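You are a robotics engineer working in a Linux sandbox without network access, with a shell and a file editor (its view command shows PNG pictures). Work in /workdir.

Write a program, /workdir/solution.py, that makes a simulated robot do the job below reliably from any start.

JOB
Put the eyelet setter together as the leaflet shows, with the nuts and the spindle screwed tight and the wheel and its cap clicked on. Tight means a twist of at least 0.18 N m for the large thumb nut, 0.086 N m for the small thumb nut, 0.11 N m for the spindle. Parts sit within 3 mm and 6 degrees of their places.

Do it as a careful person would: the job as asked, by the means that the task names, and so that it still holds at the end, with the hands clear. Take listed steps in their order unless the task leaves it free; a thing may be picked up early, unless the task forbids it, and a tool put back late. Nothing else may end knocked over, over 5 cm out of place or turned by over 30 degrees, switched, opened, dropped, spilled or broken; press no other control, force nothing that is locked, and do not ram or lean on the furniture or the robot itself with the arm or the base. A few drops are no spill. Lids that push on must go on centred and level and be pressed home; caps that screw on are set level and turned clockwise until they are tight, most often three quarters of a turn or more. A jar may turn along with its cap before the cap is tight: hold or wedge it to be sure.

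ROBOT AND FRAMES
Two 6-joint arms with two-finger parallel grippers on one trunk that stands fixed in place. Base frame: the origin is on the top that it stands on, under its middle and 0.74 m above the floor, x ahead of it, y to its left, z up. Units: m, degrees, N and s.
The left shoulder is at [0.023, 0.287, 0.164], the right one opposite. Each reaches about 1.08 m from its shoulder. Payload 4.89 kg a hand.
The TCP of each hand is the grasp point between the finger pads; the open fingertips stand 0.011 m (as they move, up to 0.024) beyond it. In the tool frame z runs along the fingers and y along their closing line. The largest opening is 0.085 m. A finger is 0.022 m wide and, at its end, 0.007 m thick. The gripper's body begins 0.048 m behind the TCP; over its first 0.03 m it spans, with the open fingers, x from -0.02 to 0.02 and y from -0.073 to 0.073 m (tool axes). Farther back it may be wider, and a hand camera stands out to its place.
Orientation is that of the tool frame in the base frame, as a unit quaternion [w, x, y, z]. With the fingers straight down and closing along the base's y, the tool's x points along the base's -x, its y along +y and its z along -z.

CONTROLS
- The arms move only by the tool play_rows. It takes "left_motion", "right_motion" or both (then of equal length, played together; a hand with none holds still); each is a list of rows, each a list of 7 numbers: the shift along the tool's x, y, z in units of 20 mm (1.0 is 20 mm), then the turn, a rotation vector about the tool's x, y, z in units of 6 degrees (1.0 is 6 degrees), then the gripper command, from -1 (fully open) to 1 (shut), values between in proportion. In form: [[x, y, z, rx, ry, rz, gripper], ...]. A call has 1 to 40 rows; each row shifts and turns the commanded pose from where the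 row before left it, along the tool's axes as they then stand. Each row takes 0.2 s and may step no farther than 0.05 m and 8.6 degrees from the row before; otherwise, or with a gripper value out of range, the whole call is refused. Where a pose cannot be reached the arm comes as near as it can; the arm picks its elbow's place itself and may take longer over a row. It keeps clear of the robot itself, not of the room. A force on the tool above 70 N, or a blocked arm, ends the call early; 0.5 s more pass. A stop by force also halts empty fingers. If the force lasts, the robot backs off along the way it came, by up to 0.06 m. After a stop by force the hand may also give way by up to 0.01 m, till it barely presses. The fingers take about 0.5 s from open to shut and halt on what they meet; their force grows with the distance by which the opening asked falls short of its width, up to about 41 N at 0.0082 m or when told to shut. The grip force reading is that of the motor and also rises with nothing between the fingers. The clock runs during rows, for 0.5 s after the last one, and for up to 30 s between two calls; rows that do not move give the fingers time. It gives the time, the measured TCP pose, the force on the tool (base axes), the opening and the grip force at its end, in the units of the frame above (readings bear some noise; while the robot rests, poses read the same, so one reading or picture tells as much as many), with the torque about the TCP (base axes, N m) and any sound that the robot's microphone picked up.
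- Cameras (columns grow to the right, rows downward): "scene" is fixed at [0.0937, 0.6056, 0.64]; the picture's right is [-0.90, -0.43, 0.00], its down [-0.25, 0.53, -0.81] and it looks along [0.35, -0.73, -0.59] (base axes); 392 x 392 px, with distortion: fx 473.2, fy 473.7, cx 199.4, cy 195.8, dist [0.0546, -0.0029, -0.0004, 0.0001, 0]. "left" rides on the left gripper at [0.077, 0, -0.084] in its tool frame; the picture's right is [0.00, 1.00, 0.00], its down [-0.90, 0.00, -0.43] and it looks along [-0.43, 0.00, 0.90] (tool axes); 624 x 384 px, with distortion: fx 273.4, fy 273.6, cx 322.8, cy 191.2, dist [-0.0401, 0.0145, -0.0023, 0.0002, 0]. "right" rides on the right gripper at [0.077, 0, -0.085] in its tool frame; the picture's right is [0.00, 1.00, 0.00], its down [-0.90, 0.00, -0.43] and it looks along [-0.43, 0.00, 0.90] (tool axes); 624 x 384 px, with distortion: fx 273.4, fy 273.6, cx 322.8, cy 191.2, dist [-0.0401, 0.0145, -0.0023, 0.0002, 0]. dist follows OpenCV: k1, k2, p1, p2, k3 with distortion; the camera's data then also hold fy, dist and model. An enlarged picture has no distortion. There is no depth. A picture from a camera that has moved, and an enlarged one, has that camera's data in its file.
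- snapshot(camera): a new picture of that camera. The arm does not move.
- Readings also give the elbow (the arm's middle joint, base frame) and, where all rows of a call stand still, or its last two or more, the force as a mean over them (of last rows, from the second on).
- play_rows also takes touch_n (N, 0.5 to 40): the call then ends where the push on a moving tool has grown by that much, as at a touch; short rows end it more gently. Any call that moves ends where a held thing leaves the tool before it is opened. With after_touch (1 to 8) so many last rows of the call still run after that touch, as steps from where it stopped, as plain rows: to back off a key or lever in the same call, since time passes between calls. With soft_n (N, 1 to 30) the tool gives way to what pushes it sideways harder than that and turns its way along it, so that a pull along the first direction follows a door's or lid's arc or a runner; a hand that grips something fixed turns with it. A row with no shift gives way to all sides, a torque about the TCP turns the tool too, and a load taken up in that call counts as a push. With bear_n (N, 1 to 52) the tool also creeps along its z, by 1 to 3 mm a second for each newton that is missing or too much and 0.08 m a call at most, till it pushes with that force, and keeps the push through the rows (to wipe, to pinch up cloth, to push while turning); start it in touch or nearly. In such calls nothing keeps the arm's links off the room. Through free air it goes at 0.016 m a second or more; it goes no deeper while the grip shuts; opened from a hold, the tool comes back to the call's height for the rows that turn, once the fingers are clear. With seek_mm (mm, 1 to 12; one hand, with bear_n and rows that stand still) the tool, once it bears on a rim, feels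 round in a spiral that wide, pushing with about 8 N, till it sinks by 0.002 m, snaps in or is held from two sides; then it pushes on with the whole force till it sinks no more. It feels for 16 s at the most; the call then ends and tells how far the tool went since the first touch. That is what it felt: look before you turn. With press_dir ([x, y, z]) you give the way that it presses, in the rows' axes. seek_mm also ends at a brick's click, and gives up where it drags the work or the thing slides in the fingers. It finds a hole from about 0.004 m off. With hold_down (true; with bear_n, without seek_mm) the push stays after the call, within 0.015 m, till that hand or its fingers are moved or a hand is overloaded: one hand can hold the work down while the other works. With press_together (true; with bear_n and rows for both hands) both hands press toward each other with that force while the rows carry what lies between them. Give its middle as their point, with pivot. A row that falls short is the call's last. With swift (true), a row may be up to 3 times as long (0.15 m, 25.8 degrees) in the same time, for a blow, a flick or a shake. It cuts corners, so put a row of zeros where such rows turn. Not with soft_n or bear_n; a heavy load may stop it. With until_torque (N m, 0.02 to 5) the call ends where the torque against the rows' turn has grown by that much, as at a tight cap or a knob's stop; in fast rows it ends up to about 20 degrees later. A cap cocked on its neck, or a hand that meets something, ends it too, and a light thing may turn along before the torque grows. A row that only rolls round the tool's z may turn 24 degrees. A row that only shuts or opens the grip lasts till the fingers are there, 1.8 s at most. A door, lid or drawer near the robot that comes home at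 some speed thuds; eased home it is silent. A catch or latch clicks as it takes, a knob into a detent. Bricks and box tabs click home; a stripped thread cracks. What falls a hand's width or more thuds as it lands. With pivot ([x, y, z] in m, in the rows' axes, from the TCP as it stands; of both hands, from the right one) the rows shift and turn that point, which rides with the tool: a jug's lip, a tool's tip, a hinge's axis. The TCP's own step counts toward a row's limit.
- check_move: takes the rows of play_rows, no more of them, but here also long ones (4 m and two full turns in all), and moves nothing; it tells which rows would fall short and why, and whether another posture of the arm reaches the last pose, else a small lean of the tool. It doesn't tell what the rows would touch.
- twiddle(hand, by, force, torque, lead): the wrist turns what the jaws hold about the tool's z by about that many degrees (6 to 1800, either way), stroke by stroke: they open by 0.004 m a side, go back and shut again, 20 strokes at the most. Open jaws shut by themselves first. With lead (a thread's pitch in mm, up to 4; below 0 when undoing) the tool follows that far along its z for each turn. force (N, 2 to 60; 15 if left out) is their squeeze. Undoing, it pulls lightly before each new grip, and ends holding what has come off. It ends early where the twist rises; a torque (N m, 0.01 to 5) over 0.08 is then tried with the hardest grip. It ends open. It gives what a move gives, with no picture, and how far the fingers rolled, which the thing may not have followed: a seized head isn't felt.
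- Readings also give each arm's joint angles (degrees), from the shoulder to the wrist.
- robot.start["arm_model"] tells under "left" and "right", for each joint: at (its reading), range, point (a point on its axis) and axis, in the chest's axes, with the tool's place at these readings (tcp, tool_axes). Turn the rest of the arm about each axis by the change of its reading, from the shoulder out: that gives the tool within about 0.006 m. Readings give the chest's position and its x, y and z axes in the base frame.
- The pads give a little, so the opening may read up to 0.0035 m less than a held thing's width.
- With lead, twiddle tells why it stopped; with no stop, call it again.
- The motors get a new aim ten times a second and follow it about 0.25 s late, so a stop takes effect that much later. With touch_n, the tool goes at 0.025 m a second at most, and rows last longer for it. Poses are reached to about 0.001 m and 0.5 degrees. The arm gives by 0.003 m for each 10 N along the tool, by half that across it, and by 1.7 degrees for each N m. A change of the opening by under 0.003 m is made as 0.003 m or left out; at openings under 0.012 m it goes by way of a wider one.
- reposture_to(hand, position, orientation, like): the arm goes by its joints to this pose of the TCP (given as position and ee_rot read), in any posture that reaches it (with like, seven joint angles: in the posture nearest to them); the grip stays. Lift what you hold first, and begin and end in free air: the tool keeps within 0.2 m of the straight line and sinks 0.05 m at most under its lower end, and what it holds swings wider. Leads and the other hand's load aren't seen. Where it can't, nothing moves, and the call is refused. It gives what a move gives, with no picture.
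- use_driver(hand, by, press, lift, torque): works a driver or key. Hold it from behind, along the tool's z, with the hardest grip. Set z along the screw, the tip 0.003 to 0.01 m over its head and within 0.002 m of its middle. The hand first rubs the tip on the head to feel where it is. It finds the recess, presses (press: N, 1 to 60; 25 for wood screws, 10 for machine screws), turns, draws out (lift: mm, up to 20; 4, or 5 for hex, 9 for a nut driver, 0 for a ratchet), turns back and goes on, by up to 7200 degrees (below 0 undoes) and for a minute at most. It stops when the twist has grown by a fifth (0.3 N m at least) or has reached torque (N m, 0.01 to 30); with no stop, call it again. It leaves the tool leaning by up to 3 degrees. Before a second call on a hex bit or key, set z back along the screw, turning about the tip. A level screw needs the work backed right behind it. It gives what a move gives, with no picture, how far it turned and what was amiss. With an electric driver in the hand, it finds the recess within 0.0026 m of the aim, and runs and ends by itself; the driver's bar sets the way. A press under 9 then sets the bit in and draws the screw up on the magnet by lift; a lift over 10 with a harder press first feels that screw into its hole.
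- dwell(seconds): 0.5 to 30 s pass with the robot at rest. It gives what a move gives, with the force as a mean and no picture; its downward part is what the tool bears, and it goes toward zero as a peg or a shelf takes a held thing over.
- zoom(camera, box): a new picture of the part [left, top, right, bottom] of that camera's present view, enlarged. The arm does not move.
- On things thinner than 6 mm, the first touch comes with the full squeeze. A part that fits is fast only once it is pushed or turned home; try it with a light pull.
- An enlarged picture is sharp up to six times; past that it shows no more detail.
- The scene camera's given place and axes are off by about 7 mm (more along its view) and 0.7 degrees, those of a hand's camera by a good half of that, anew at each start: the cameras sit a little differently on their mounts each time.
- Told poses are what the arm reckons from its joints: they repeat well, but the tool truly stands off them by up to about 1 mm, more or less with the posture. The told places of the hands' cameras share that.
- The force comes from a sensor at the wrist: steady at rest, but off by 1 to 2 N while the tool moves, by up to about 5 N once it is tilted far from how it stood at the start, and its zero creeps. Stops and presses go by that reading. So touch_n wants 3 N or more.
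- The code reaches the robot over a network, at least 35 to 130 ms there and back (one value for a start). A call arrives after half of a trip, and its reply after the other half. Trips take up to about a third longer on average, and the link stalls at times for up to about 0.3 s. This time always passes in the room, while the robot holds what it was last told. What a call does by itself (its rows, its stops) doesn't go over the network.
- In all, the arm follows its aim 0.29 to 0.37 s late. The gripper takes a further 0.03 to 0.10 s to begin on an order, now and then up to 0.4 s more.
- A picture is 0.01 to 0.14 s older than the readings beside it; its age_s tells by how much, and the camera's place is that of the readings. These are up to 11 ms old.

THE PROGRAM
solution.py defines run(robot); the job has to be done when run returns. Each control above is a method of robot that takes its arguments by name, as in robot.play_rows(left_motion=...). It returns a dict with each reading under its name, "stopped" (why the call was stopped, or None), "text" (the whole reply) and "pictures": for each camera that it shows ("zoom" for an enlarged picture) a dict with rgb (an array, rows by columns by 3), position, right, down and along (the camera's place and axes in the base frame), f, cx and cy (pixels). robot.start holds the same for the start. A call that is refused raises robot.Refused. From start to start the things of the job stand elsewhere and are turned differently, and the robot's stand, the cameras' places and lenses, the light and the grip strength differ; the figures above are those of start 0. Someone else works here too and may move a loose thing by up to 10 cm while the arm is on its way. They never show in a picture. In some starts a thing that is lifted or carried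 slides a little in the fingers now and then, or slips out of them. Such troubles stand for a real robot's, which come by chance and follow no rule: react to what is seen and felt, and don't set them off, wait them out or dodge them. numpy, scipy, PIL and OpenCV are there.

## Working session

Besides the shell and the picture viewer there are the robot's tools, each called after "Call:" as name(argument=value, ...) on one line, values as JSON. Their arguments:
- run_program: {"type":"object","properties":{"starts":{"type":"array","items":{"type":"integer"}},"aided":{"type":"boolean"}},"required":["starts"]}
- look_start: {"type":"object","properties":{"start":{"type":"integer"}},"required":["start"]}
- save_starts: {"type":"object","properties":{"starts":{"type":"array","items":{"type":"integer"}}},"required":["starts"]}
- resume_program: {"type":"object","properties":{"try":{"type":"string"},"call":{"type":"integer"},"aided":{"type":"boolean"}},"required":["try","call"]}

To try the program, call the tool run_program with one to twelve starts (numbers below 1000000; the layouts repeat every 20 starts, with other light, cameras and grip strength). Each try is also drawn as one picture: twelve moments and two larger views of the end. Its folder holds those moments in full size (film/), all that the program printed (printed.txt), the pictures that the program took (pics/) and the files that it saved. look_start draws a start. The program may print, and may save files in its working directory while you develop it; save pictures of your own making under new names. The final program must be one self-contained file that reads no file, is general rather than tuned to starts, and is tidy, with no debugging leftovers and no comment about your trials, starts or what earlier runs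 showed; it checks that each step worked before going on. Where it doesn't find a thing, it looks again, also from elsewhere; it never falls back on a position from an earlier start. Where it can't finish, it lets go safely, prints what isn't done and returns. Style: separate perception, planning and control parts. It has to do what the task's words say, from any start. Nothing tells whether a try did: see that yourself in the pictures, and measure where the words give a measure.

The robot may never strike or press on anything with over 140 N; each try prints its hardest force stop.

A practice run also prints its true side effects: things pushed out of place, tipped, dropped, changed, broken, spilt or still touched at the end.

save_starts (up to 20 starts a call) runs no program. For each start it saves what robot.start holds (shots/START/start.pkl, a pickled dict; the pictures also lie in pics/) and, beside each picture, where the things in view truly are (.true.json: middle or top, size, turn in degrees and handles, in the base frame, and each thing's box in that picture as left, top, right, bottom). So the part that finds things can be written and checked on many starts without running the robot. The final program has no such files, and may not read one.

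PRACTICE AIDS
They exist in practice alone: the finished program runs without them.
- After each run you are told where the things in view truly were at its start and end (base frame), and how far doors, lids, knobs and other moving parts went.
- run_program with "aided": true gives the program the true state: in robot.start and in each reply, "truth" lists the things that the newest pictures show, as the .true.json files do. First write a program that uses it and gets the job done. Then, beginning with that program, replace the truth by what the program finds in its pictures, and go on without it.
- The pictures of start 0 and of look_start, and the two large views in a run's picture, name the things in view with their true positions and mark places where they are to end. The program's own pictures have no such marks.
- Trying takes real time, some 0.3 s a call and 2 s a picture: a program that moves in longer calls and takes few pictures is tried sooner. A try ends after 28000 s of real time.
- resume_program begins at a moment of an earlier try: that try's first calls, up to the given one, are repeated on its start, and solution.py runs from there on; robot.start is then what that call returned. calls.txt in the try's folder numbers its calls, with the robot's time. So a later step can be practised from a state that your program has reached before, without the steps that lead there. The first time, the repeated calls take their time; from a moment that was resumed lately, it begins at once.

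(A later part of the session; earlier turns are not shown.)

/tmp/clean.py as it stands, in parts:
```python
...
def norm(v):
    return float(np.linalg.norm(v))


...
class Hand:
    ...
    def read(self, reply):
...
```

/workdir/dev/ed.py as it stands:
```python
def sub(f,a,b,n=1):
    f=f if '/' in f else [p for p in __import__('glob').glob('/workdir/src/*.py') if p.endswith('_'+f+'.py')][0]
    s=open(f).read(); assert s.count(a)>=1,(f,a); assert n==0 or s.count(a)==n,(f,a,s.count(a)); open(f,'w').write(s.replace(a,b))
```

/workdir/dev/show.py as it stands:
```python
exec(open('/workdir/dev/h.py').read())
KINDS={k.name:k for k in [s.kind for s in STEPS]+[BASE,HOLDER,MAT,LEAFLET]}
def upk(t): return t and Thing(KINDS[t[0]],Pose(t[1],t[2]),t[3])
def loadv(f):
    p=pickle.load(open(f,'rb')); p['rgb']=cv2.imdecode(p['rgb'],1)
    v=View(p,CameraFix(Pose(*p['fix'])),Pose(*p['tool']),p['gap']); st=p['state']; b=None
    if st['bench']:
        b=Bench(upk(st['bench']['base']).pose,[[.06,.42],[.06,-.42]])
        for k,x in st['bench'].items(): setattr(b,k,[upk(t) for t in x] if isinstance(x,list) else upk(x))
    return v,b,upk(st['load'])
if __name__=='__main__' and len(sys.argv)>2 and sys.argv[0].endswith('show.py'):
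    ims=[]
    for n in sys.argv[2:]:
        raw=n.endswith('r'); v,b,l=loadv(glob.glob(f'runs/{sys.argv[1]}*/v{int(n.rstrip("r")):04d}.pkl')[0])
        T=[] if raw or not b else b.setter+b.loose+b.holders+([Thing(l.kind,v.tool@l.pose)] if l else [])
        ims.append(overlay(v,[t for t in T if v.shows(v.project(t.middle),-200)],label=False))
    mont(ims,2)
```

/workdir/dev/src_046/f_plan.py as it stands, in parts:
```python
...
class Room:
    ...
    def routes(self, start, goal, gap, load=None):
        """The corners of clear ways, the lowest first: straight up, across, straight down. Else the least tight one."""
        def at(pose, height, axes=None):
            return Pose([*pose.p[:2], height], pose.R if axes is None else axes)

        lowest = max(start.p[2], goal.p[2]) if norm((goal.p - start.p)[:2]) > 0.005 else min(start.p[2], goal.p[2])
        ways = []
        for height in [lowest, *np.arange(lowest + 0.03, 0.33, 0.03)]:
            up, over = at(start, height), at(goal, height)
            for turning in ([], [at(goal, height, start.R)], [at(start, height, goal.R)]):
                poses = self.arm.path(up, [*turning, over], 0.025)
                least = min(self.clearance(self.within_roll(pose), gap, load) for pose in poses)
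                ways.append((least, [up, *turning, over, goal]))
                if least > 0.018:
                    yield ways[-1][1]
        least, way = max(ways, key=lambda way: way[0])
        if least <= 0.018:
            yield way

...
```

```bash
cd /workdir && sed -n 220,420p src/f_plan.py; cat dev/res.sh; cat dev/mk.sh; cat dev/none.py; ls dev
```

```text
def leaning(toward, lean, flipped):
    """The axes of the tool as it leans toward a heading, with its camera on the one or the other side."""
    return pointing(toward + 180, -lean) if flipped else pointing(toward, lean)


def free_spots(room, thing):
    """Roomy places on the mat, the nearest to the thing first."""
    spots = room.bench.mat.pose.at(list(product(np.arange(-0.21, 0.02, 0.03), np.arange(-0.28, 0.29, 0.04), [MAT_TOP])))
    spots = [spot for spot in spots if 0.3 < norm((spot - room.arm.foot)[:2]) < 0.7]
    nearest = [np.linalg.norm((room.points - spot)[:, :2], axis=1).min() for spot in spots]
    roominess = [min(distance - thing.kind.shape.radius, 0.07) for distance in nearest]
    order = np.argsort([norm(spot - thing.middle) - 8 * space for spot, space in zip(spots, roominess)])
    return [spots[i] for i in order[:4] if roominess[i] > 0.015]


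def places_on_mat(room, thing, rotation):
    return [(resting(thing.kind, rotation, spot, MAT_TOP), MAT_TOP, None) for spot in free_spots(room, thing)]


def places_for(room, thing, rotation):
    """Where a thing that is turned so can be put: (pose, the level around it, holder or None)."""
    bench, kind = room.bench, thing.kind
    if kind.shank and Pose(R=rotation).tilt < UPRIGHT:
        holders = sorted(bench.empty_holders(thing), key=lambda holder: norm(holder.middle - thing.middle))
        return [(Pose(bench.in_holder(kind, holder).p, rotation), holder.top, holder) for holder in holders]
    return places_on_mat(room, thing, rotation)


def rightings(room, thing):
    """Ways to set a thing upright, or on its side if it is upside down: (grasp, goal poses, holder or None)."""
    pose, floor = thing.pose, room.bench.floor(thing.middle)
    swing, holds, drops = pose.tilt, thing.kind.holds[:1], (0.0,)
    if pose.tilt > 110:
        swing, holds, drops = pose.tilt - 90, thing.kind.holds, (0.0, 4 * MM)
    for toward in lean_headings(thing) if swing > UPRIGHT else ():
        places = places_for(room, thing, turn(turn(Z, toward) @ Y, -swing) @ pose.R)
        for drop, hold, flipped, share, place in product(drops, holds, (False, True), (0.35, 0.45, 0.25), places):
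            goal, level, holder = place[0].shifted(Z * drop), *place[1:]
            grasp = slanted_grasp(thing, goal, level, floor, leaning(toward, share * swing, flipped), hold)
            if grasp and room.clearance(pose @ grasp.tool, grasp.opening()) > 3 * MM:
                yield grasp, spun(room, goal, grasp, holder), holder


@lru_cache(maxsize=64)
def spins(pose):
    return [pose.turned(turn(Z, yaw)) for yaw in range(0, 360, 20)]


def spun(room, goal, grasp, holder=None):
    """The goal, turned about the vertical in the ways that leave the hand room, the best first."""
    room = Room(room.bench, room.arm, [holder, *room.but]) if holder else room
    options = ((pose, pose @ grasp.tool, grasp.opening(), 0) for pose in spins(goal))
    return room.ranked(options, enough=0.02, least=5 * MM)


def asides(room, thing, grasp, exactly):
    """Ways to put a held thing down: (goal poses, holder or None). A holder only takes it if it is held exactly so."""
    places = places_for(room, thing, squared(thing)) if exactly else []
    for goal, _, holder in places + places_on_mat(room, thing, squared(thing)):
        yield spun(room, goal, grasp, holder), holder
    for goal, _, _ in places_on_mat(room, thing, thing.pose.R):
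        yield spun(room, goal.shifted(Z * 5 * MM), grasp), None


def any_grasps(thing, goal, goal_floor, floor):
    """The grasps with which a thing can be moved as it lies, the surest first."""
    kind = thing.kind
    offsets = np.array([0, 6, -6] if kind.round else [0, 6, -6, 15, -15, 30, -30]) * MM
    for hold, along, lean, toward, flipped in product(kind.holds, offsets, (0, 15, -15, 28, -28),
                                                      lean_headings(thing), (False, True)):
        yield slanted_grasp(thing, goal, goal_floor, floor, leaning(toward, lean, flipped), hold, along)
    if kind is SPINDLE and abs(thing.pose.tilt - 90) < UPRIGHT:
        yield from (endwise_grasp(thing, side) for side in (90, -90))


def endwise_grasp(thing, side):
    """A grasp on the end faces of the thickest part of a lying thing, above its thin ends."""
    thick, thin = thing.kind.holds[:2]
    length = thick.high - thick.low
    place = thing.pose.at(Z * (thick.low + length / 2)) + Z * (thin.width / 2 + MM + tip_reach(length))
    return Grasp(thing.pose.inverse() @ Pose(place, pointing(heading(thing.pose.axis) + side)), length)


def is_handy(room, thing):
    """Whether a thing can be taken straight, or be set upright, where it lies."""
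    return bool(straight_grasps(room, thing)) or any(goals for _, goals, _ in rightings(room, thing))


def shiftings(room, thing):
    """Ways to move a thing, as it lies, to where it can be grasped better: (grasp, goal poses, holder or None)."""
    handy = cache(lambda pose: is_handy(room, Thing(thing.kind, pose)))
    for goal, level, holder in places_for(room, thing, thing.pose.R):
        grasps = (grasp for grasp in any_grasps(thing, goal, level, room.bench.floor(thing.middle))
                  if grasp and room.clearance(thing.pose @ grasp.tool, grasp.opening()) > 1.5 * MM)
        for grasp in islice(grasps, 24):
            yield grasp, list(islice(filter(handy, spun(room, goal, grasp, holder)), 3)), holder


def elbow_room(room, thing):
    """How much room a hand has around a thing. Tall neighbours count as nearer than they are."""
    points = room.points[np.linalg.norm(room.points - thing.middle, axis=1) < thing.kind.shape.radius + 0.2]
    level = np.c_[points[:, :2], np.full(len(points), thing.middle[2])]
    distances = thing.kind.shape.distance(thing.pose.local(level))
    return (distances - 0.5 * np.minimum(points[:, 2], 0.13)).min(initial=0.03)


def pushing_poses(thing, way, level):
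    """Poses with the shut fingertips at this level behind a thing, the straightest first."""
    skin, sideways = thing.skin - thing.middle, np.cross(Z, way)
    for aside, lean, yaw in product((0, 7 * MM, -7 * MM), (0, 20, -20), (0, 180, 90, -90)):
        axes = pointing(heading(way) + yaw, lean)
        behind = -(skin[np.abs(skin @ sideways - aside) < 15 * MM] @ way).min() + (17 if yaw % 180 else 14) * MM
        tip = np.r_[(thing.middle - way * behind + sideways * aside)[:2], level + 11 * MM * abs(axes[2, 0])]
        if axes[:, 2] @ way > -0.1:
            yield Pose(tip - axes[:, 2] * tip_reach(0), axes)


def pushes(room, thing, way, height):
    """How far shut fingers, at this height over its floor, can push a thing one way: (merit, tool behind it, shift)."""
    floor = room.bench.floor(thing.middle)
    tools = list(pushing_poses(thing, way, floor + height))
    for length in np.arange(0.02, 0.125, 0.01):
        there = Thing(thing.kind, thing.pose.shifted(way * length))
        floors = room.bench.floor(there.skin, -1.5 * MM)
        if floors.max() > floor or thing.kind.shape.contains(there.pose.local(room.points), -1.5 * MM).any():
            return
        shifts = np.outer(np.linspace(0, length, 7), way)
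        while tools and any(room.clearance(tools[0].shifted(shift), 0.0) < 1.5 * MM for shift in shifts):
            tools.pop(0)
        if not tools:
            return
        yield elbow_room(room, there) - 0.1 * length - 0.02 * (floors.min() < floor), tools[0], way * length


def shoves(room, thing):
    """Ways to push a thing that can't be grasped, the best first: (tool behind it, shift).

    A flat thing that stands on its edge is toppled onto its foot; any other is pushed into the open.
    """
    height, axis = thing.top - room.bench.floor(thing.middle), unit(thing.pose.axis * [1, 1, 0])
    choices = [(circle(1.0, 24), 3 * MM)]
    if abs(thing.pose.tilt - 90) < UPRIGHT and height > 1.2 * thing.kind.shape.high[2]:
        choices.insert(0, ([-axis, axis] if thing.kind.reversible else [-axis], 0.7 * height))
    for ways, level in choices:
        options = [push for way in ways for push in pushes(room, thing, way, level)]
        yield from ((tool, shift) for _, tool, shift in sorted(options, key=lambda option: -option[0]))


def fitting_spin(room, step, grasp):
    """By how much the step's part should be turned about its axis for the hand to have room; None if it has none."""
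    seat = room.bench.seat(step).shifted(Z * (step.last_stretch + 2 * MM))
    if step.pitch and angle_between(grasp.tool.axis, -Z) < 2:
        tool = room.bench.seat(step) @ grasp.tool
        return stroke_range(room, tool, grasp.opening(0.007))[0].yaw - tool.yaw
    spins = range(0, 360, 15) if step.kind.round else (0,) if step.kind is FENCE else (0, 180)
    options = ((spin, seat.turned(turn(Z, spin)) @ grasp.tool, grasp.opening(0.008), 0) for spin in spins)
    return next(iter(room.ranked(options, least=0.0)), None)


def stroke_range(room, tool, gap):
    """The widest clear sweep of the tool about its own axis: the pose at its start, and how far it goes clockwise."""
    middle = tool.turned(turn(Z, -room.arm.roll(tool)))
    rolls = np.arange(-MOST_ROLL + 4, MOST_ROLL - 3, 6)
    clear = [room.clearance(middle.turned(turn(Z, roll)), gap) > 1.5 * MM for roll in rolls]
    runs = [rolls[run] for run, in ndimage.find_objects(ndimage.label(clear)[0])]
    widest = max(runs, key=len, default=[0])
    return middle.turned(turn(Z, widest[-1])), float(widest[-1] - widest[0])
# res.sh RUN CALL FIRST [LAST]: builds a program that resumes at a checkpoint
cat > /tmp/r.py <<EE
def run(robot):
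    w=restore(robot,'/workdir/runs/$1/ck$2.pkl')
    try:
        for step in STEPS[$3:$4]: w.do(step)
        checkpoint('end')
    except Exception: log(traceback.format_exc()[-600:]); print('failed')
EE
sh /workdir/dev/mk.sh /tmp/r.py
cd /workdir; cat src/a_head.py src/b_shapes.py src/c_things.py src/d_see.py src/e_find.py src/e_know.py src/f_plan.py src/g_control.py src/h_job.py > /tmp/clean.py
if [ -n "$1" ]; then cat /tmp/clean.py dev/tail.py $1 > solution.py; else cp /tmp/clean.py solution.py; fi; python3 -m py_compile solution.py

atti.py
base0.py
bench0.pkl
bench1.pkl
bench10.pkl
bench11.pkl
bench12.pkl
bench13.pkl
bench14.pkl
bench15.pkl
bench16.pkl
bench17.pkl
bench18.pkl
bench19.pkl
bench2.pkl
bench3.pkl
bench4.pkl
bench5.pkl
bench6.pkl
bench7.pkl
bench8.pkl
bench9.pkl
c1.py
cal.pkl
cal.py
cal2.py
cal3.py
calib0.py
chaos.py
col.py
corr0.pkl
crowd.py
det.py
det2.py
det2.sh
detsum.py
e1.py
e10.py
e11.py
e2.py
e3.py
e4.py
e5.py
e6.py
e7.py
e8.py
e9.py
ed.py
gridov.py
h.py
mk.sh
mont.py
none.py
plan.py
prof.py
r1.py
r2.py
res.sh
show.py
src_033
src_040
src_042
src_043
src_046
stitch.py
stub1.py
sum.sh
tail.py
util.py
```

View /workdir/runs/046_start76/film.png

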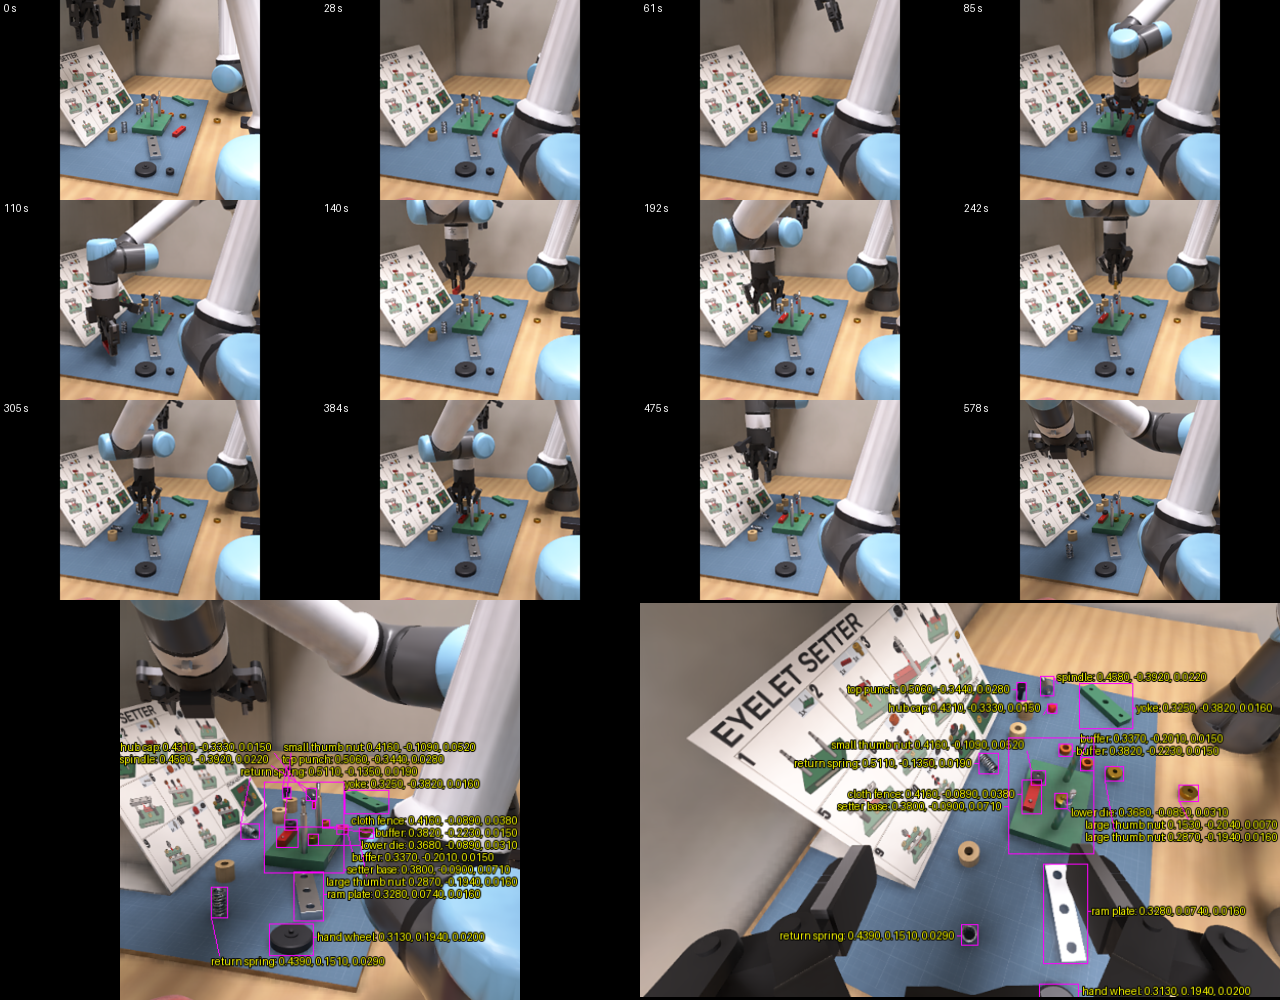

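```bash
cd /workdir && python3 - <<'E'
exec(open('/workdir/dev/ed.py').read())
sub('plan','''        """The corners of clear ways, the lowest first: straight up, across, straight down. Else the least tight one."""
''','''        """The corners of clear ways: straight up or down, across, and straight up or down. Else the least tight one.

        The most direct come first, then higher ones, then lower ones, on which a stretched arm reaches farther.
        """
''')
sub('plan','''        lowest = max(start.p[2], goal.p[2]) if norm((goal.p - start.p)[:2]) > 0.005 else min(start.p[2], goal.p[2])
        ways = []
        for height in [lowest, *np.arange(lowest + 0.03, 0.33, 0.03)]:''','''        direct = max(start.p[2], goal.p[2]) if norm((goal.p - start.p)[:2]) > 0.005 else min(start.p[2], goal.p[2])
        ways = []
        for height in [direct, *np.arange(direct + 0.03, 0.33, 0.03), *np.arange(direct - 0.04, 0.12, -0.04)]:''')
E
grep -n "" runs/046_start74/log.txt | sed -n '/CHAOS drop buffer/,$p' | cut -c1-200 | head -70; cat /tmp/c.py | head -40
```

```text
189:[629 822] CHAOS drop buffer [449.1  17.5 125.7] t29.1 y2
190:[630 823]    ! play_rows None {'heard': 'thud'}
191:[631 824] SETBACK the buffer slipped from the fingers
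192:[631 824] PRINT Another attempt, since the buffer slipped from the fingers.
193:[645 837] search: missing [] holders 3 new [('buffer', 0.69, 0)]
194:[645 837]  around ('[447.7  20.4   9.2] t0.1 y-0', 0.69)
195:[651 848]  close buffer 0.73 [447.8  20.2   9.2] t0.1 y0 moved [ 0.16 -0.21 -0.  ]
196:[655 856]  close buffer 0.73 [447.7  20.2   9.2] t0.1 y0 moved [-0.12  0.01 -0.  ]
197:[659 864]  close buffer 0.72 [447.7  20.2   9.2] t0.1 y0 moved [ 0.01 -0.03 -0.  ]
198:[665 880]  close buffer 0.7 [447.4  20.6   9.2] t0.0 y0 moved [-0.3   0.36 -0.  ]
199:[671 897]  close buffer 0.71 [448.1  20.1   9.2] t0.0 y1 moved [ 0.73 -0.5  -0.  ]
200:[675 904]  close buffer 0.75 [447.9  20.6   9.2] t0.0 y1 moved [-0.29  0.49 -0.  ]
201:[679 911]  close buffer 0.73 [447.8  20.4   9.2] t0.0 y1 moved [-0.07 -0.11 -0.  ]
202:[685 927]  close buffer 0.69 [447.5  20.2   9.2] t0.0 y1 moved [-0.32 -0.22 -0.  ]
203:[685 927] SETBACK the buffer can't be taken
204:[685 927] PRINT Another attempt, since the buffer can't be taken.
205:[693 945]  close buffer 0.69 [447.8  20.5   9.2] t0.0 y1 moved [ 0.35  0.28 -0.01]
206:[697 952]  close buffer 0.71 [447.9  20.5   9.2] t0.0 y1 moved [ 0.09 -0.03 -0.  ]
207:[701 960]  close buffer 0.7 [447.9  20.4   9.2] t0.0 y1 moved [ 0.03 -0.1  -0.  ]
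208:[707 975]  close buffer 0.68 [447.7  20.5   9.2] t0.1 y1 moved [-0.29  0.15 -0.  ]
209:[713 991]  close buffer 0.72 [447.7  20.3   9.2] t0.1 y1 moved [ 0.07 -0.23 -0.  ]
210:[717 998]  close buffer 0.73 [447.7  20.3   9.2] t0.1 y1 moved [-0.03  0.01 -0.  ]
211:[721 1005]  close buffer 0.73 [447.8  20.3   9.2] t0.1 y2 moved [ 0.1   0.01 -0.  ]
212:[727 1020]  close buffer 0.71 [447.5  20.4   9.1] t0.1 y2 moved [-0.34  0.04 -0.  ]
213:[727 1020] SETBACK the buffer can't be taken
214:[727 1020] PRINT Another attempt, since the buffer can't be taken.
215:[735 1038]  close buffer 0.74 [447.8  20.4   9.1] t0.1 y2 moved [ 0.38  0.08 -0.  ]
216:[739 1046]  close buffer 0.74 [447.9  20.5   9.1] t0.1 y2 moved [ 0.04  0.04 -0.  ]
217:[743 1053]  close buffer 0.72 [447.7  20.3   9.1] t0.1 y2 moved [-0.14 -0.19 -0.  ]
218:[749 1069]  close buffer 0.68 [447.6  20.2   9.1] t0.1 y2 moved [-0.13 -0.14 -0.  ]
219:[755 1085]  close buffer 0.73 [447.8  20.3   9.1] t0.1 y2 moved [ 0.21  0.19 -0.01]
220:[759 1092]  close buffer 0.73 [447.8  20.3   9.1] t0.1 y2 moved [-0.06 -0.   -0.  ]
221:[763 1100]  close buffer 0.74 [447.8  20.3   9.1] t0.1 y2 moved [ 0.03 -0.02 -0.  ]
222:[769 1114]  close buffer 0.7 [447.5  20.3   9.1] t0.1 y2 moved [-0.34  0.03 -0.  ]
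223:[769 1114] SETBACK the buffer can't be taken
224:[769 1114] PRINT Another attempt, since the buffer can't be taken.
225:[777 1132]  close buffer 0.71 [447.8  20.4   9.1] t0.1 y2 moved [ 0.3   0.05 -0.  ]
226:[781 1139]  close buffer 0.72 [447.8  20.3   9.1] t0.1 y2 moved [ 0.08 -0.05 -0.  ]
227:[785 1146]  close buffer 0.73 [447.9  20.4   9.1] t0.1 y3 moved [ 0.09  0.03 -0.  ]
228:[791 1161]  close buffer 0.68 [447.7  20.3   9.1] t0.1 y3 moved [-0.28 -0.02 -0.  ]
229:[797 1176]  close buffer 0.73 [447.8  20.4   9.1] t0.2 y3 moved [ 0.1   0.01 -0.01]
230:[801 1183]  close buffer 0.73 [447.9  20.3   9.1] t0.2 y3 moved [ 0.11 -0.01 -0.  ]
231:[805 1190]  close buffer 0.73 [447.8  20.4   9.1] t0.2 y3 moved [-0.02  0.06 -0.01]
232:[811 1205]  close buffer 0.69 [447.6  20.3   9.1] t0.2 y3 moved [-0.22 -0.1  -0.  ]
233:[811 1205] SETBACK the buffer can't be taken
234:[811 1205] PRINT Another attempt, since the buffer can't be taken.
235:[819 1223]  close buffer 0.75 [447.8  20.4   9.1] t0.2 y3 moved [ 0.2   0.12 -0.  ]
236:[823 1231]  close buffer 0.73 [447.9  20.4   9.1] t0.2 y3 moved [ 0.08  0.   -0.  ]
237:[827 1237]  close buffer 0.73 [448.   20.2   9.1] t0.2 y3 moved [ 0.06 -0.2  -0.  ]
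238:[833 1253]  close buffer 0.7 [447.4  20.1   9.1] t0.2 y3 moved [-0.58 -0.11 -0.  ]
239:[839 1268]  close buffer 0.72 [448.1  20.3   9.1] t0.2 y3 moved [ 0.69  0.22 -0.  ]
240:[843 1275]  close buffer 0.74 [448.   20.2   9.1] t0.2 y3 moved [-0.06 -0.14 -0.  ]
241:[847 1282]  close buffer 0.73 [448.   20.2   9.1] t0.2 y3 moved [-0.03 -0.02 -0.  ]
242:[853 1299]  close buffer 0.69 [447.5  20.6   9.1] t0.2 y3 moved [-0.46  0.45 -0.  ]
243:[853 1299] SETBACK the buffer can't be taken
244:[853 1299] PRINT Another attempt, since the buffer can't be taken.
245:[861 1317]  close buffer 0.73 [447.7  20.4   9. ] t0.2 y3 moved [ 0.21 -0.24 -0.  ]
246:[865 1324]  close buffer 0.72 [447.7  20.4   9. ] t0.2 y3 moved [-0.05  0.04 -0.  ]
247:[869 1331]  close buffer 0.73 [448.   20.3   9. ] t0.2 y3 moved [ 0.35 -0.07 -0.  ]
248:[875 1346]  close buffer 0.67 [447.4  20.3   9. ] t0.2 y4 moved [-0.59 -0.03 -0.  ]
249:[881 1362]  close buffer 0.71 [448.   20.4   9. ] t0.2 y3 moved [ 0.53  0.04 -0.  ]
250:[885 1369]  close buffer 0.73 [448.1  20.3   9. ] t0.2 y4 moved [ 0.1  -0.06 -0.  ]
251:[889 1376]  close buffer 0.74 [448.1  20.3   9. ] t0.2 y4 moved [ 0.07 -0.02 -0.  ]
252:[895 1392]  close buffer 0.69 [447.6  20.3   9. ] t0.3 y4 moved [-0.56  0.01 -0.  ]
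253:[895 1392] SETBACK the buffer can't be taken
254:[895 1392] PRINT Another attempt, since the buffer can't be taken.
255:[903 1410]  close buffer 0.73 [447.8  20.2   9. ] t0.3 y4 moved [ 0.18 -0.07 -0.  ]
256:[907 1417]  close buffer 0.74 [448.1  20.2   9. ] t0.3 y4 moved [ 0.31 -0.04 -0.  ]
257:[911 1424]  close buffer 0.74 [448.1  20.2   9. ] t0.3 y4 moved [ 0.01  0.06 -0.  ]
258:[917 1439]  close buffer 0.71 [447.5  20.2   9. ] t0.3 y4 moved [-0.56 -0.07 -0.  ]
import sys; sys.argv=['x']
exec(open('/workdir/dev/show.py').read())
exec(open('/workdir/dev/crowd.py').read().split("rng=np.random")[0].split("\n",1)[1])
for run,n,kind,pose in (('045_start64',113,FENCE,Pose([.3164,-.0391,.009],turn(Z,-90))),('045_start64',97,FENCE,Pose([.3133,-.0144,.009],turn(Z,-93))),('045_start66',382,BUFFER,Pose([.3092,.0581,.0199],turn(Z,-34)@turn(Y,90)))):
    v,b,l=loadv(f'runs/{run}/v{n:04d}.pkl'); t=Thing(kind,pose); b.loose.append(t); t0=time.time()
    print(run,solve2(b,t),round(time.time()-t0),np.round(t.middle,3))
V=[loadv(f) for f in sorted(glob.glob('runs/045_start67/v11[78]*.pkl'))[:3]]; b=V[-1][1]
t=Thing(CAP,Pose([.4331,.1308,.0334])); p=look_from_around([v for v,_,_ in V],t,b.floor(t.middle),b.things); print(p.p,p.tilt)
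```

View /workdir/runs/046_start74/film.png

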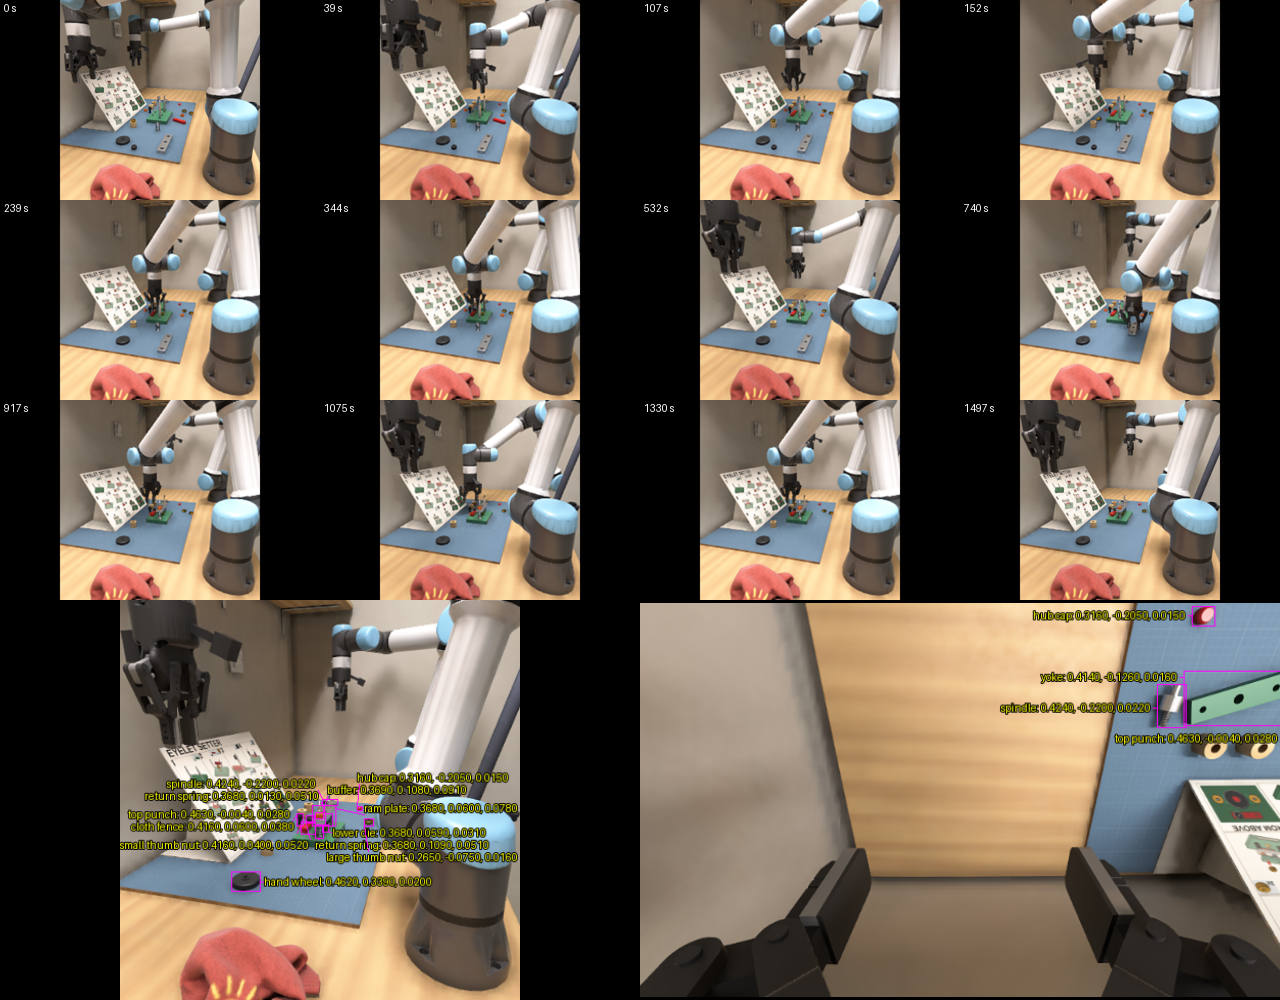

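```bash
cd /workdir && cat dev/tail.py; cat dev/chaos.py; ls runs/046_start74/ck*; sed -n '640,655p' runs/046_start74/calls.txt; cat src/e_know.py
```

```text
# ---------------------------------------------------------------- development only
import pickle, time, traceback, copy
np.set_printoptions(suppress=True)
LOG=open('log.txt','w')
_print=print
def print(*a):
    log('PRINT',*a)
    if not str(a[0]).startswith('Another'): _print(*a)
class Proxy:
    def __init__(s,robot,n=0): s.r=robot; s.n=n; s.last=robot.start; s.start=robot.start; s.Refused=robot.Refused
    def __getattr__(s,k):
        f=getattr(s.r,k)
        def g(**a):
            s.n+=1; r=f(**a)
            if k!='check_move':
                if r.get('truth'): s.truth=r['truth']
                s.last={**s.last,**r}
            ex={k2:v for k2,v in r.items() if not k2.startswith(('head ','left_','right_','chest','text','time','stopped','pictures','truth')) and 'times' not in k2 and 'joints allow' not in k2}
            if k not in('check_move','zoom') and (ex or r['stopped'] and 'changed by as much' not in r['stopped'] and 'torque grew' not in r['stopped']): log('   !',k,r['stopped'],ex)
            if k=='check_move' and 'fall short' in r['text']: log('   cannot reach')
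            return r
        return g
def log(*a): _print(f"[{P.n} {P.last['time_s']:.0f}]",*[np.round(x,2) if isinstance(x,(np.ndarray,float)) else x for x in a],file=LOG,flush=True)
def ps(p,ref=None):
    p=p if ref is None else ref.inverse()@p
    return f"{np.round(p.p/MM,1)} t{p.tilt:.1f} y{p.yaw:.0f}"
def spy(cls,name,after=None,before=None):
    f=getattr(cls,name) if cls else globals()[name]
    def g(*a,**k):
        b=before(*a,**k) if before else None
        r=f(*a,**k)
        if after: after(r,b,*a,**k)
        return r
    setattr(cls,name,g) if cls else globals().__setitem__(name,g)
def hs(h): return f"{h.side[0]} {np.round(W.bench.base.pose.local(h.pose.p)/MM,1)} aim{np.round((h.aim.p-h.pose.p)/MM,1)} roll{h.arm.roll(h.pose):.0f} F{h.force} T{h.torque} gap{h.gap/MM:.1f}/{P.last[h.side+'_grip_force']}"
def savev(v,b,h,*a):
    name=f'v{P.n:04d}'; pickle.dump(dict(v.picture,rgb=cv2.imencode('.png',v.rgb)[1],tool=(v.tool.p,v.tool.R),gap=v.gap,fix=(v.fix.pose.p,v.fix.pose.R),state=state(W)),open(name+'.pkl','wb'))
KINDS={k.name:k for k in [s.kind for s in STEPS]+[BASE,HOLDER,MAT,LEAFLET]}
def pk(t): return t and (t.kind.name,t.pose.p,t.pose.R,t.score)
def upk(t): return t and Thing(KINDS[t[0]],Pose(t[1],t[2]),t[3])
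def state(w):
    b=w.bench
    return dict(n=P.n,step=len(b.fitted) if b else 0,hand=w.hand and w.hand.side,load=pk(w.load),lw=w.load and w.load.width,
        bench=b and {k:([pk(t) for t in v] if isinstance(v,list) else pk(v)) for k,v in vars(b).items() if k not in('robot','mast')},
        hands=[dict(aim=(h.aim.p,h.aim.R),opening=h.opening,doubt=h.doubt,fix=(h.fix.pose.p,h.fix.pose.R)) for h in w.hands])
def checkpoint(tag):
    pickle.dump(dict(state(W),start=P.start),open(f'ck{P.n}.pkl','wb')); log('CHECKPOINT',tag)
def restore(robot,f):
    global P,W
    d=pickle.load(open(f,'rb')); P=Proxy(robot,d['n']); P.start=d['start']; w=W=Worker(P)
    for h,x in zip(w.hands,d['hands']):
        h.read(robot.start); h.aim=Pose(*x['aim']); h.opening=x.get('opening',.085*(1-x.get('grip',-1))/2); h.doubt=x['doubt'] if np.ndim(x['doubt']) else READING_NOISE*4; h.fix.pose=Pose(*x['fix'])
        if h.side==d['hand']: w.hand=h
    w.bench=Bench(upk(d['bench']['base']).pose,[h.arm.foot for h in w.hands])
    for k,v in d['bench'].items(): setattr(w.bench,k,[upk(t) for t in v] if isinstance(v,list) else upk(v))
    t=upk(d['load']); w.load=t and Load(t.kind,t.pose,d['lw'],w.photo_of(t))
    return w
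spy(Hand,'photo',savev)
spy(Hand,'feel_down',lambda r,b,h,*a:log('  feel',r,hs(h)))
spy(Hand,'feel_round',lambda r,b,h,*a:log('  round',r,'calls',P.n-b,hs(h)),lambda *a:P.n)
spy(Hand,'nudge',lambda r,b,h,*a:log('  nudge',hs(h)))
spy(Hand,'play',lambda r,b,h,*a,**k:'until_torque' in k and log('  stroke',r,hs(h)))
spy(Hand,'wind_up',lambda r,b,h,*a:log('  wound',r,'by',wrap(b-h.aim.yaw),hs(h)),lambda h,*a:h.aim.yaw)
spy(Worker,'calibrate',lambda r,b,w:log('calib',ps(w.bench.base.pose),w.bench.base.score,ps(w.hand.fix.pose)))
spy(Bench,'search',lambda r,b,s,*a,**k:log('search: missing',[k.name for k in s.missing()],'holders',len(s.holders),'new',[(t.kind.name.split()[-1],round(t.score,2),round(t.pose.tilt)) for t in s.loose if t not in b]),lambda s,*a,**k:list(s.loose))
spy(None,'look_closely',lambda r,b,v,t,o:log(' close',t.kind.name,r.score,ps(r.pose),'moved',(r.middle-t.middle)/MM))
spy(Worker,'look_around',lambda r,b,w,*a:log(' around',r and (ps(r.pose),round(r.score,2))))
spy(Worker,'pick',lambda r,b,w,t,g:log(' picked',hs(w.hand),'lean',angle_between(w.hand.pose.axis,-Z)))
spy(Load,'follow',lambda r,b,l,v,o:log(' inhand',l.score,*(['SLID',l.slide] if l.pose is not b else [])),lambda l,v,o:l.pose)
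spy(None,'look_in_jaws',lambda r,b,v,k,h:log(' jaws',r.score,'off',(r.middle-h.at(k.shape.middle))/MM))
spy(Bench,'locate_setter',lambda r,b,s,*a:log(' setter',s.base.score,'moved',(s.base.pose.p-b.p)[:2]/MM,s.base.pose.yaw-b.yaw),lambda s,*a:s.base.pose)
spy(Worker,'examine',lambda r,b,w,s:log(' examine',r and (np.round((r.pose.p-w.bench.seat(s).p)/MM,1),round(r.score,2))))
spy(Worker,'do',None,lambda w,s:checkpoint(f'{STEPS.index(s)} {s.kind.name}'))
spy(Worker,'set_down',None,lambda w,g,h:log(' set_down',ps(g),'holder' if h else 'mat'))
_si=Setback.__init__
def _init(s,m): _si(s,m); log('SETBACK',m)
Setback.__init__=_init
_Worker_init=Worker.__init__
def _winit(s,robot):
    global P,W
    if not isinstance(robot,Proxy): robot=P=Proxy(robot)
    W=s; _Worker_init(s,robot)
Worker.__init__=_winit
_run=run
def run(robot):
    try: _run(robot)
    except Exception: log(traceback.format_exc()[-900:]); print('CRASH')
    log('END')
def begin(robot):
    global P,W
    P=Proxy(robot); W=Worker(P); return W
spy(Worker,'shove',lambda r,b,w,t,tool,s:log(' shoved',t.kind.name,s/MM,hs(w.hand)))
_fetch=Worker.fetch; DROPPED=set(); RNG=[]
def _chaos(w,kind):
    _fetch(w,kind)
    if not RNG: RNG.append(np.random.default_rng(int(abs(w.bench.base.pose.p[0]*1e7+w.hands[0].fix.pose.p[0]*1e9))))
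    rng=RNG[0]; i=len(w.bench.fitted); h=w.hand
    if i in DROPPED: return
    DROPPED.add(i)
    if rng.random()>.45: return
    for _ in range(30):
        p=h.aim.p+rng.uniform(0,.7)*(w.bench.base.pose.p-h.aim.p); p[2]=rng.uniform(.07,.15)
        axis=h.aim.R[:,1] if kind.round or rng.random()<.4 else h.aim.R[:,0]
        pose=Pose(p,turn(axis,rng.choice([-1,1])*rng.uniform(15,60))@h.aim.R)
        if w.room().clearance(pose,h.gap,w.load)>.02 and h.can_reach(Pose([*h.aim.p[:2],.2],h.aim.R),Pose([*p[:2],.2],pose.R),pose): break
    else: return
    w.go(pose); log('CHAOS drop',kind.name,ps(h.pose@w.load.pose)); h.jaws(min(h.gap+.02,WIDEST_GAP)); h.rest(1.0); w.check_load()
Worker.fetch=_chaos
runs/046_start74/ck178.pkl
runs/046_start74/ck253.pkl
runs/046_start74/ck279.pkl
runs/046_start74/ck487.pkl
runs/046_start74/ck587.pkl
runs/046_start74/ck612.pkl
runs/046_start74/ck62.pkl
runs/046_start74/ck89.pkl
640 833.9 s play_rows
641 834.0 s zoom
642 834.1 s check_move
643 834.3 s check_move
644 837.1 s play_rows
645 837.2 s zoom
646 837.9 s check_move
647 842.2 s play_rows
648 843.0 s check_move
649 843.2 s check_move
650 847.8 s play_rows
651 847.9 s zoom
652 854.3 s check_move
653 854.5 s check_move
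654 855.9 s play_rows
655 856.0 s zoom


def best_explanation(candidates, wanted, least):
    """The set of candidates with the best scores in which none overlap and no kind is there too often."""
    if not candidates:
        return []
    rows = [[thing.kind is kind for thing in candidates] for kind in wanted]
    limits = list(wanted.values())
    for i, a in enumerate(candidates):
        for b in candidates[:i]:
            if a.overlaps(b):
                rows.append([thing is a or thing is b for thing in candidates])
                limits.append(1)
    gains = np.array([thing.score - 0.8 * least for thing in candidates])
    rules = LinearConstraint(np.array(rows, float), ub=limits)
    chosen = milp(-gains, constraints=rules, integrality=1, bounds=Bounds(0, 1)).x
    return [thing for thing, take in zip(candidates, chosen) if take > 0.5]


def right_way_up(thing):
    """Turns a thing's frame over if it fits as well that way and stands nearer upright then."""
    if thing.kind.reversible and thing.pose.tilt > 90:
        thing.pose = thing.pose.turned(turn(thing.pose.R[:, 0], 180), thing.middle)
    return thing


def find_base(view):
    """Rough places of what could be the base, the likeliest first."""
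    mask = cv2.morphologyEx(view.colours["green"].astype(np.uint8), cv2.MORPH_OPEN, np.ones((3, 3)))
    slab_size = BASE.shape.solids[0].high - BASE.shape.solids[0].low
    places = []
    for contour in cv2.findContours(mask, cv2.RETR_EXTERNAL, cv2.CHAIN_APPROX_NONE)[0]:
        points = view.on_level(contour[:, 0], MAT_TOP + slab_size[2])[:, :2]
        middle, sides, yaw = cv2.minAreaRect(points.astype(np.float32))
        misfit = norm(np.sort(sides) - slab_size[:2])
        if misfit < 0.06:
            places.append((misfit, Pose([*middle, MAT_TOP], turn(Z, yaw + 90 * (sides[0] > sides[1])))))
    return [pose for _, pose in sorted(places, key=lambda place: place[0])]


class Bench:
    """What is known of the work place and of where the parts are."""

    def __init__(self, base, arm_feet):
        self.base = Thing(BASE, base)
        self.mat = Thing(MAT, Pose(base.p + [0.09, 0, -MAT_TOP]))
        self.leaflet = Thing(LEAFLET, Pose(base.p + [0.157, 0, 0], turn(Y, -54)))
        self.mast = Thing(MAST, Pose())
        self.robot = [self.mast] + [Thing(ARM_FOOT, Pose([*foot[:2], 0])) for foot in arm_feet]
        self.holders, self.loose, self.fitted = [], [], []

    @property
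    def setter(self):
        return [self.base, *self.fitted]

    @property
    def plate(self):
        return Thing(PLATE, self.base.pose)

    @property
    def things(self):
        return [*self.setter, *self.holders, *self.loose, self.leaflet, *self.robot]

    @property
    def top(self):
        return max(thing.top for thing in self.setter)

    def missing(self):
        return Counter(step.kind for step in STEPS) - Counter(thing.kind for thing in self.loose + self.fitted)

    def floor(self, points, margin=0.0):
        """The height of what lies under points: the table, the mat or the base's plate."""
        height = 0.0
        for ground, top in ((self.mat, MAT_TOP), (self.plate, MAT_TOP + PLATE.shape.high[2])):
            over = (np.abs(ground.pose.local(points)[..., :2]) < ground.kind.shape.high[:2] + margin).all(axis=-1)
            height = np.where(over, top, height)
        return height[()]

    def holds(self, points):
        """Whether parts could lie at these places: on or beside the mat, but not under the leaflet."""
        ahead, aside = points[..., 0], np.abs(points[..., 1] - self.mat.pose.p[1])
        far = np.where(aside < LEAFLET.shape.high[1], self.leaflet.pose.p[0], self.mat.pose.p[0] + MAT.shape.high[0])
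        return (ahead > 0.02) & (ahead < far) & (aside < 0.42)

    def empty_holders(self, but):
        taken = [thing.middle[:2] for thing in self.loose if thing is not but]
        return [holder for holder in self.holders if all(norm(holder.middle[:2] - spot) > 0.015 for spot in taken)]

    def in_holder(self, kind, holder):
        return Pose(holder.pose.p + Z * (HOLDER.shape.high[2] - kind.shank))

    def fit_furniture(self, views):
        self.mat.pose = fit(views, [self.mat], leeway(30, 0.01, 0.01, 3), 15 * MM, self.things)[0]
        self.leaflet.pose = fit(views, [self.leaflet], leeway(30, 0.01, 0.5, 3), 15 * MM)[0]

    def search(self, views, bars=(0.42, 0.42, 0.3)):
        """Looks in the pictures for the parts that aren't accounted for; bars are the least scores of each stage."""
        searches = [Search(view, self) for view in views]
        candidates = []
        for stage, least in enumerate(bars):
            wanted = self.missing() + Counter({HOLDER: 4 * (not self.holders)})
            for kind, count in wanted.items():
                guesses = [guess for search in searches for guess in search.guesses(kind, attitudes(kind, stage))]
                for guess in distinct(guesses, count + 4):
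                    candidates.append(confirm(views, guess, self.things, STAGE_LEEWAY[stage]))
            self.adopt(candidates, wanted, least, searches)
            candidates += [confirm(views, Thing(kind, self.in_holder(kind, holder)), self.things, leeway(0.5))
                           for kind in self.missing() if kind.shank for holder in self.holders if stage == 0]
            self.adopt(candidates, self.missing(), least, searches)
            if not self.missing():
                break

    def adopt(self, candidates, wanted, least, searches):
        possible = [thing for thing in candidates
                    if thing.kind in wanted and thing.score > least and not any(map(thing.overlaps, self.things))]
        for thing in best_explanation(possible, wanted, least):
            (self.holders if thing.kind is HOLDER else self.loose).append(right_way_up(thing))
            for search in searches:
                search.strike_out(thing)

    def move_setter(self, pose):
        """Puts the base there, and with it all that is fitted."""
        change = pose @ self.base.pose.inverse()
        for thing in self.setter:
            thing.pose = change @ thing.pose

    def locate_setter(self, view, point, others=()):
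        """Finds the base anew in a picture, most exactly around a point; True if the picture bears it out."""
        others, before, fits = [*self.loose, *self.holders, *others], self.base.pose, []
        for shift in [np.zeros(3), *circle(0.012, 6), *circle(0.028, 10)]:
            self.move_setter(before.shifted(shift))
            for reach, near in ((8 * MM if fits else 5 * MM, None), (1 * MM, (point, 0.07))):
                self.move_setter(fit([view], self.setter, leeway(10, 0.01, 0.01, 5), reach, others, near)[0])
            fits.append(Thing(BASE, self.base.pose, edge_match(view, self.base, [*self.fitted, *others]) or 0.0))
            if fits[-1].score > 0.48:
                break
        best = max(fits, key=lambda found: found.score + 0.03 * (found is fits[0]))
        self.base.score = best.score
        self.move_setter(best.pose if best.score > 0.3 else before)
        return best.score > 0.3

    def seat(self, step):
        """Where the step's part belongs."""
        seat = self.base.pose @ step.seat
        if step.host is not BASE:
            host = self.host(step)
            seat.p[:2] = host.pose.at(Z * host.kind.shape.high[2])[:2]
        return seat

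    def host(self, step):
        return next(thing for thing in self.setter if thing.kind is step.host)

    def look_above_seat(self, views, step, heights):
        """The step's part at whichever of these heights above its place the pictures bear out best."""
        guesses = [Thing(step.kind, self.seat(step).shifted(Z * height)) for height in heights]
        fits = [confirm(views, guess, self.setter, leeway(0.6, 0.05, 0.05, 1), MM) for guess in guesses]
        return max(fits, key=lambda thing: thing.score + 0.1 * (thing is fits[0]))


def squared(thing):
    """The nearest attitude in which a thing stands, or lies on its side."""
    pose = thing.pose
    return turn(turn(Z, heading(pose.axis)) @ Y, -wrap(pose.tilt, 90)) @ pose.R


def resting(kind, rotation, spot, floor):
    """The pose of a thing that is turned so and rests on the floor with its middle over the spot."""
    shape = kind.shape
    middle = np.r_[spot[:2], floor - ((shape.vertices - shape.middle) @ rotation[2]).min()]
    return Pose(middle - rotation @ shape.middle, rotation)


def look_from_around(views, thing, floor, others):
    """A thing's exact pose, from several pictures: flat on the floor, unless they show clearly that it isn't."""
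    kind, flats, frees = thing.kind, [], []
    for pose in (thing.pose, *turned_over(thing)):
        flat = resting(kind, squared(Thing(kind, pose)), pose.at(kind.shape.middle), floor)
        for fits, start, spread in ((flats, flat, leeway(5, 0.3, 0.3, 10)), (frees, pose, leeway(5, 3, 10, 10))):
            found = Thing(kind, fit(views, [Thing(kind, start)], spread, 2 * MM, others)[0])
            found.score = np.mean([edge_match(view, found, others) or 0.0 for view in views])
            fits.append(found)
    flat, free = (max(fits, key=lambda found: found.score) for fits in (flats, frees))
    return (free if free.score * kind.crisp > 1.1 * flat.score else flat).pose


def turned_over(thing):
    """The poses in which a thing looks much the same."""
    kind, pose = thing.kind, thing.pose
    if kind is FENCE:
        return [pose.turned(turn(pose.axis, 180), thing.middle)]
    hold = kind.holds[0]
    pivot = pose.at(Z * (hold.low + hold.high) / 2) if abs(pose.tilt - 90) < 20 else thing.middle
    return [] if kind.reversible else [pose.turned(turn(pose.R[:, 0], 180), pivot)]


def look_closely(view, thing, others):
    """A resting thing's exact pose and score, from a picture taken close by."""
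    fits = [confirm([view], Thing(thing.kind, pose), others, leeway(8, 0.05, 0.05, 10))
            for pose in (thing.pose, *turned_over(thing))]
    fits = [confirm([view], found, others, leeway(2, 0.05, 0.05, 3)) for found in fits]
    return max(fits, key=lambda found: found.score)


def look_in_jaws(view, kind, held):
    """A thing that the jaws hold about so, with its pose in the tool frame."""
    spread = np.r_[np.array([6, 0.5, 0.05]) * MM, np.radians([0.1] * 3)]
    thing = Thing(kind, fit([view], [Thing(kind, view.tool @ held)], spread, axes=view.tool.R)[0])
    return Thing(kind, view.tool.inverse() @ thing.pose, edge_match(view, thing) or 0.0)


def grain(view):
    """At each pixel a vector that points at twice the angle of the edge there, and is as long as that is clear."""
    doubled = np.arange(DIRECTIONS) * 2 * np.pi / DIRECTIONS
    return np.einsum("kvu,kc->vuc", edge_maps(view)[0], np.c_[np.cos(doubled), np.sin(doubled)]).astype(np.float32)


class Load(Thing):
    """A part in the hand, with its pose in the tool frame. It is known by the edges that it showed when it was taken.

    A slide between the pads is given as millimetres along the tool's x and z, and degrees about its y.
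    """

    def __init__(self, kind, pose, width, view):
        super().__init__(kind, pose, score=1.0)
        self.width, self.taken, self.slide = width, pose, np.zeros(3)
        edges, held = grain(view), Thing(kind, view.tool @ pose)
        pixels = np.array(some(np.argwhere(view.cover([held], 1) & (np.linalg.norm(edges, axis=2) > 0.5)), 900))
        points, hit = view.on_surface(pixels[:, ::-1], held)
        hit &= ~view.fingers.hides(points, view.pose.p, 0.7 * MM)
        self.marks, self.grain = view.tool.local(points[hit]), edges[tuple(pixels[hit].T)]

    @property
    def known(self):
        """Whether the last picture showed how it sits."""
        return self.score > 0.33

    def moved(self, slide):
        pivot = Z * 0.8 * tip_reach(self.width)
        return Pose().turned(turn(Y, slide[2]), pivot).shifted([slide[0] * MM, 0, slide[1] * MM])

    def likeliest(self, view, edges, shown, slide, steps, counts):
        """Of the slides on a grid around this one, the one that the shown marks bear out best, and how well."""
        across, along, angles = (at + step * np.arange(-n, n + 1) for at, step, n in zip(slide, steps, counts))
        shifts = np.array(list(product(across, along)))
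        slides, scores = [], []
        for angle in angles:
            marks = self.moved([0, 0, angle]).at(self.marks[shown]) + (shifts * MM @ [X, Z])[:, None]
            seen = view.sample(edges, view.project(view.tool.at(marks)))
            scores += list((seen * self.grain[shown]).sum(axis=(1, 2)) / (self.grain[shown] ** 2).sum())
            slides += [np.r_[shift, angle] for shift in shifts]
        best = np.argmax(scores - np.abs(slides - self.slide) @ [0.008, 0.003, 0.003])
        return slides[best], float(scores[best])

    def follow(self, view, others):
        """Brings the pose up to date with a new picture, in which the others may hide some of the marks."""
        marks = (view.tool @ self.moved(self.slide)).at(self.marks)
        shown = ~np.any([other.hides(marks, view.pose.p, 0.8 * MM) for other in others], axis=0)
        if shown.sum() < 100:
            self.score = 0.0
            return
        edges = grain(view)
        blurred = cv2.GaussianBlur(edges, (0, 0), 0.3 * MM / view.pixel_size(marks.mean(axis=0)))
        rough = self.likeliest(view, blurred, shown, self.slide + [0, 4, 0], (0.5, 0.67, 2), (10, 12, 8))[0]
        self.score = self.likeliest(view, edges, shown, self.slide, (0, 0, 0), (0, 0, 0))[1]
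        for slide in (self.slide, rough):
            for scale in (1, 1, 0.4):
                slide, score = self.likeliest(view, edges, shown, slide, scale * np.array([0.25, 0.33, 1]), (3, 3, 2))
            if score > max(self.score + 0.04, 0.38):
                self.slide, self.score, self.pose = slide, score, self.moved(slide) @ self.taken
```

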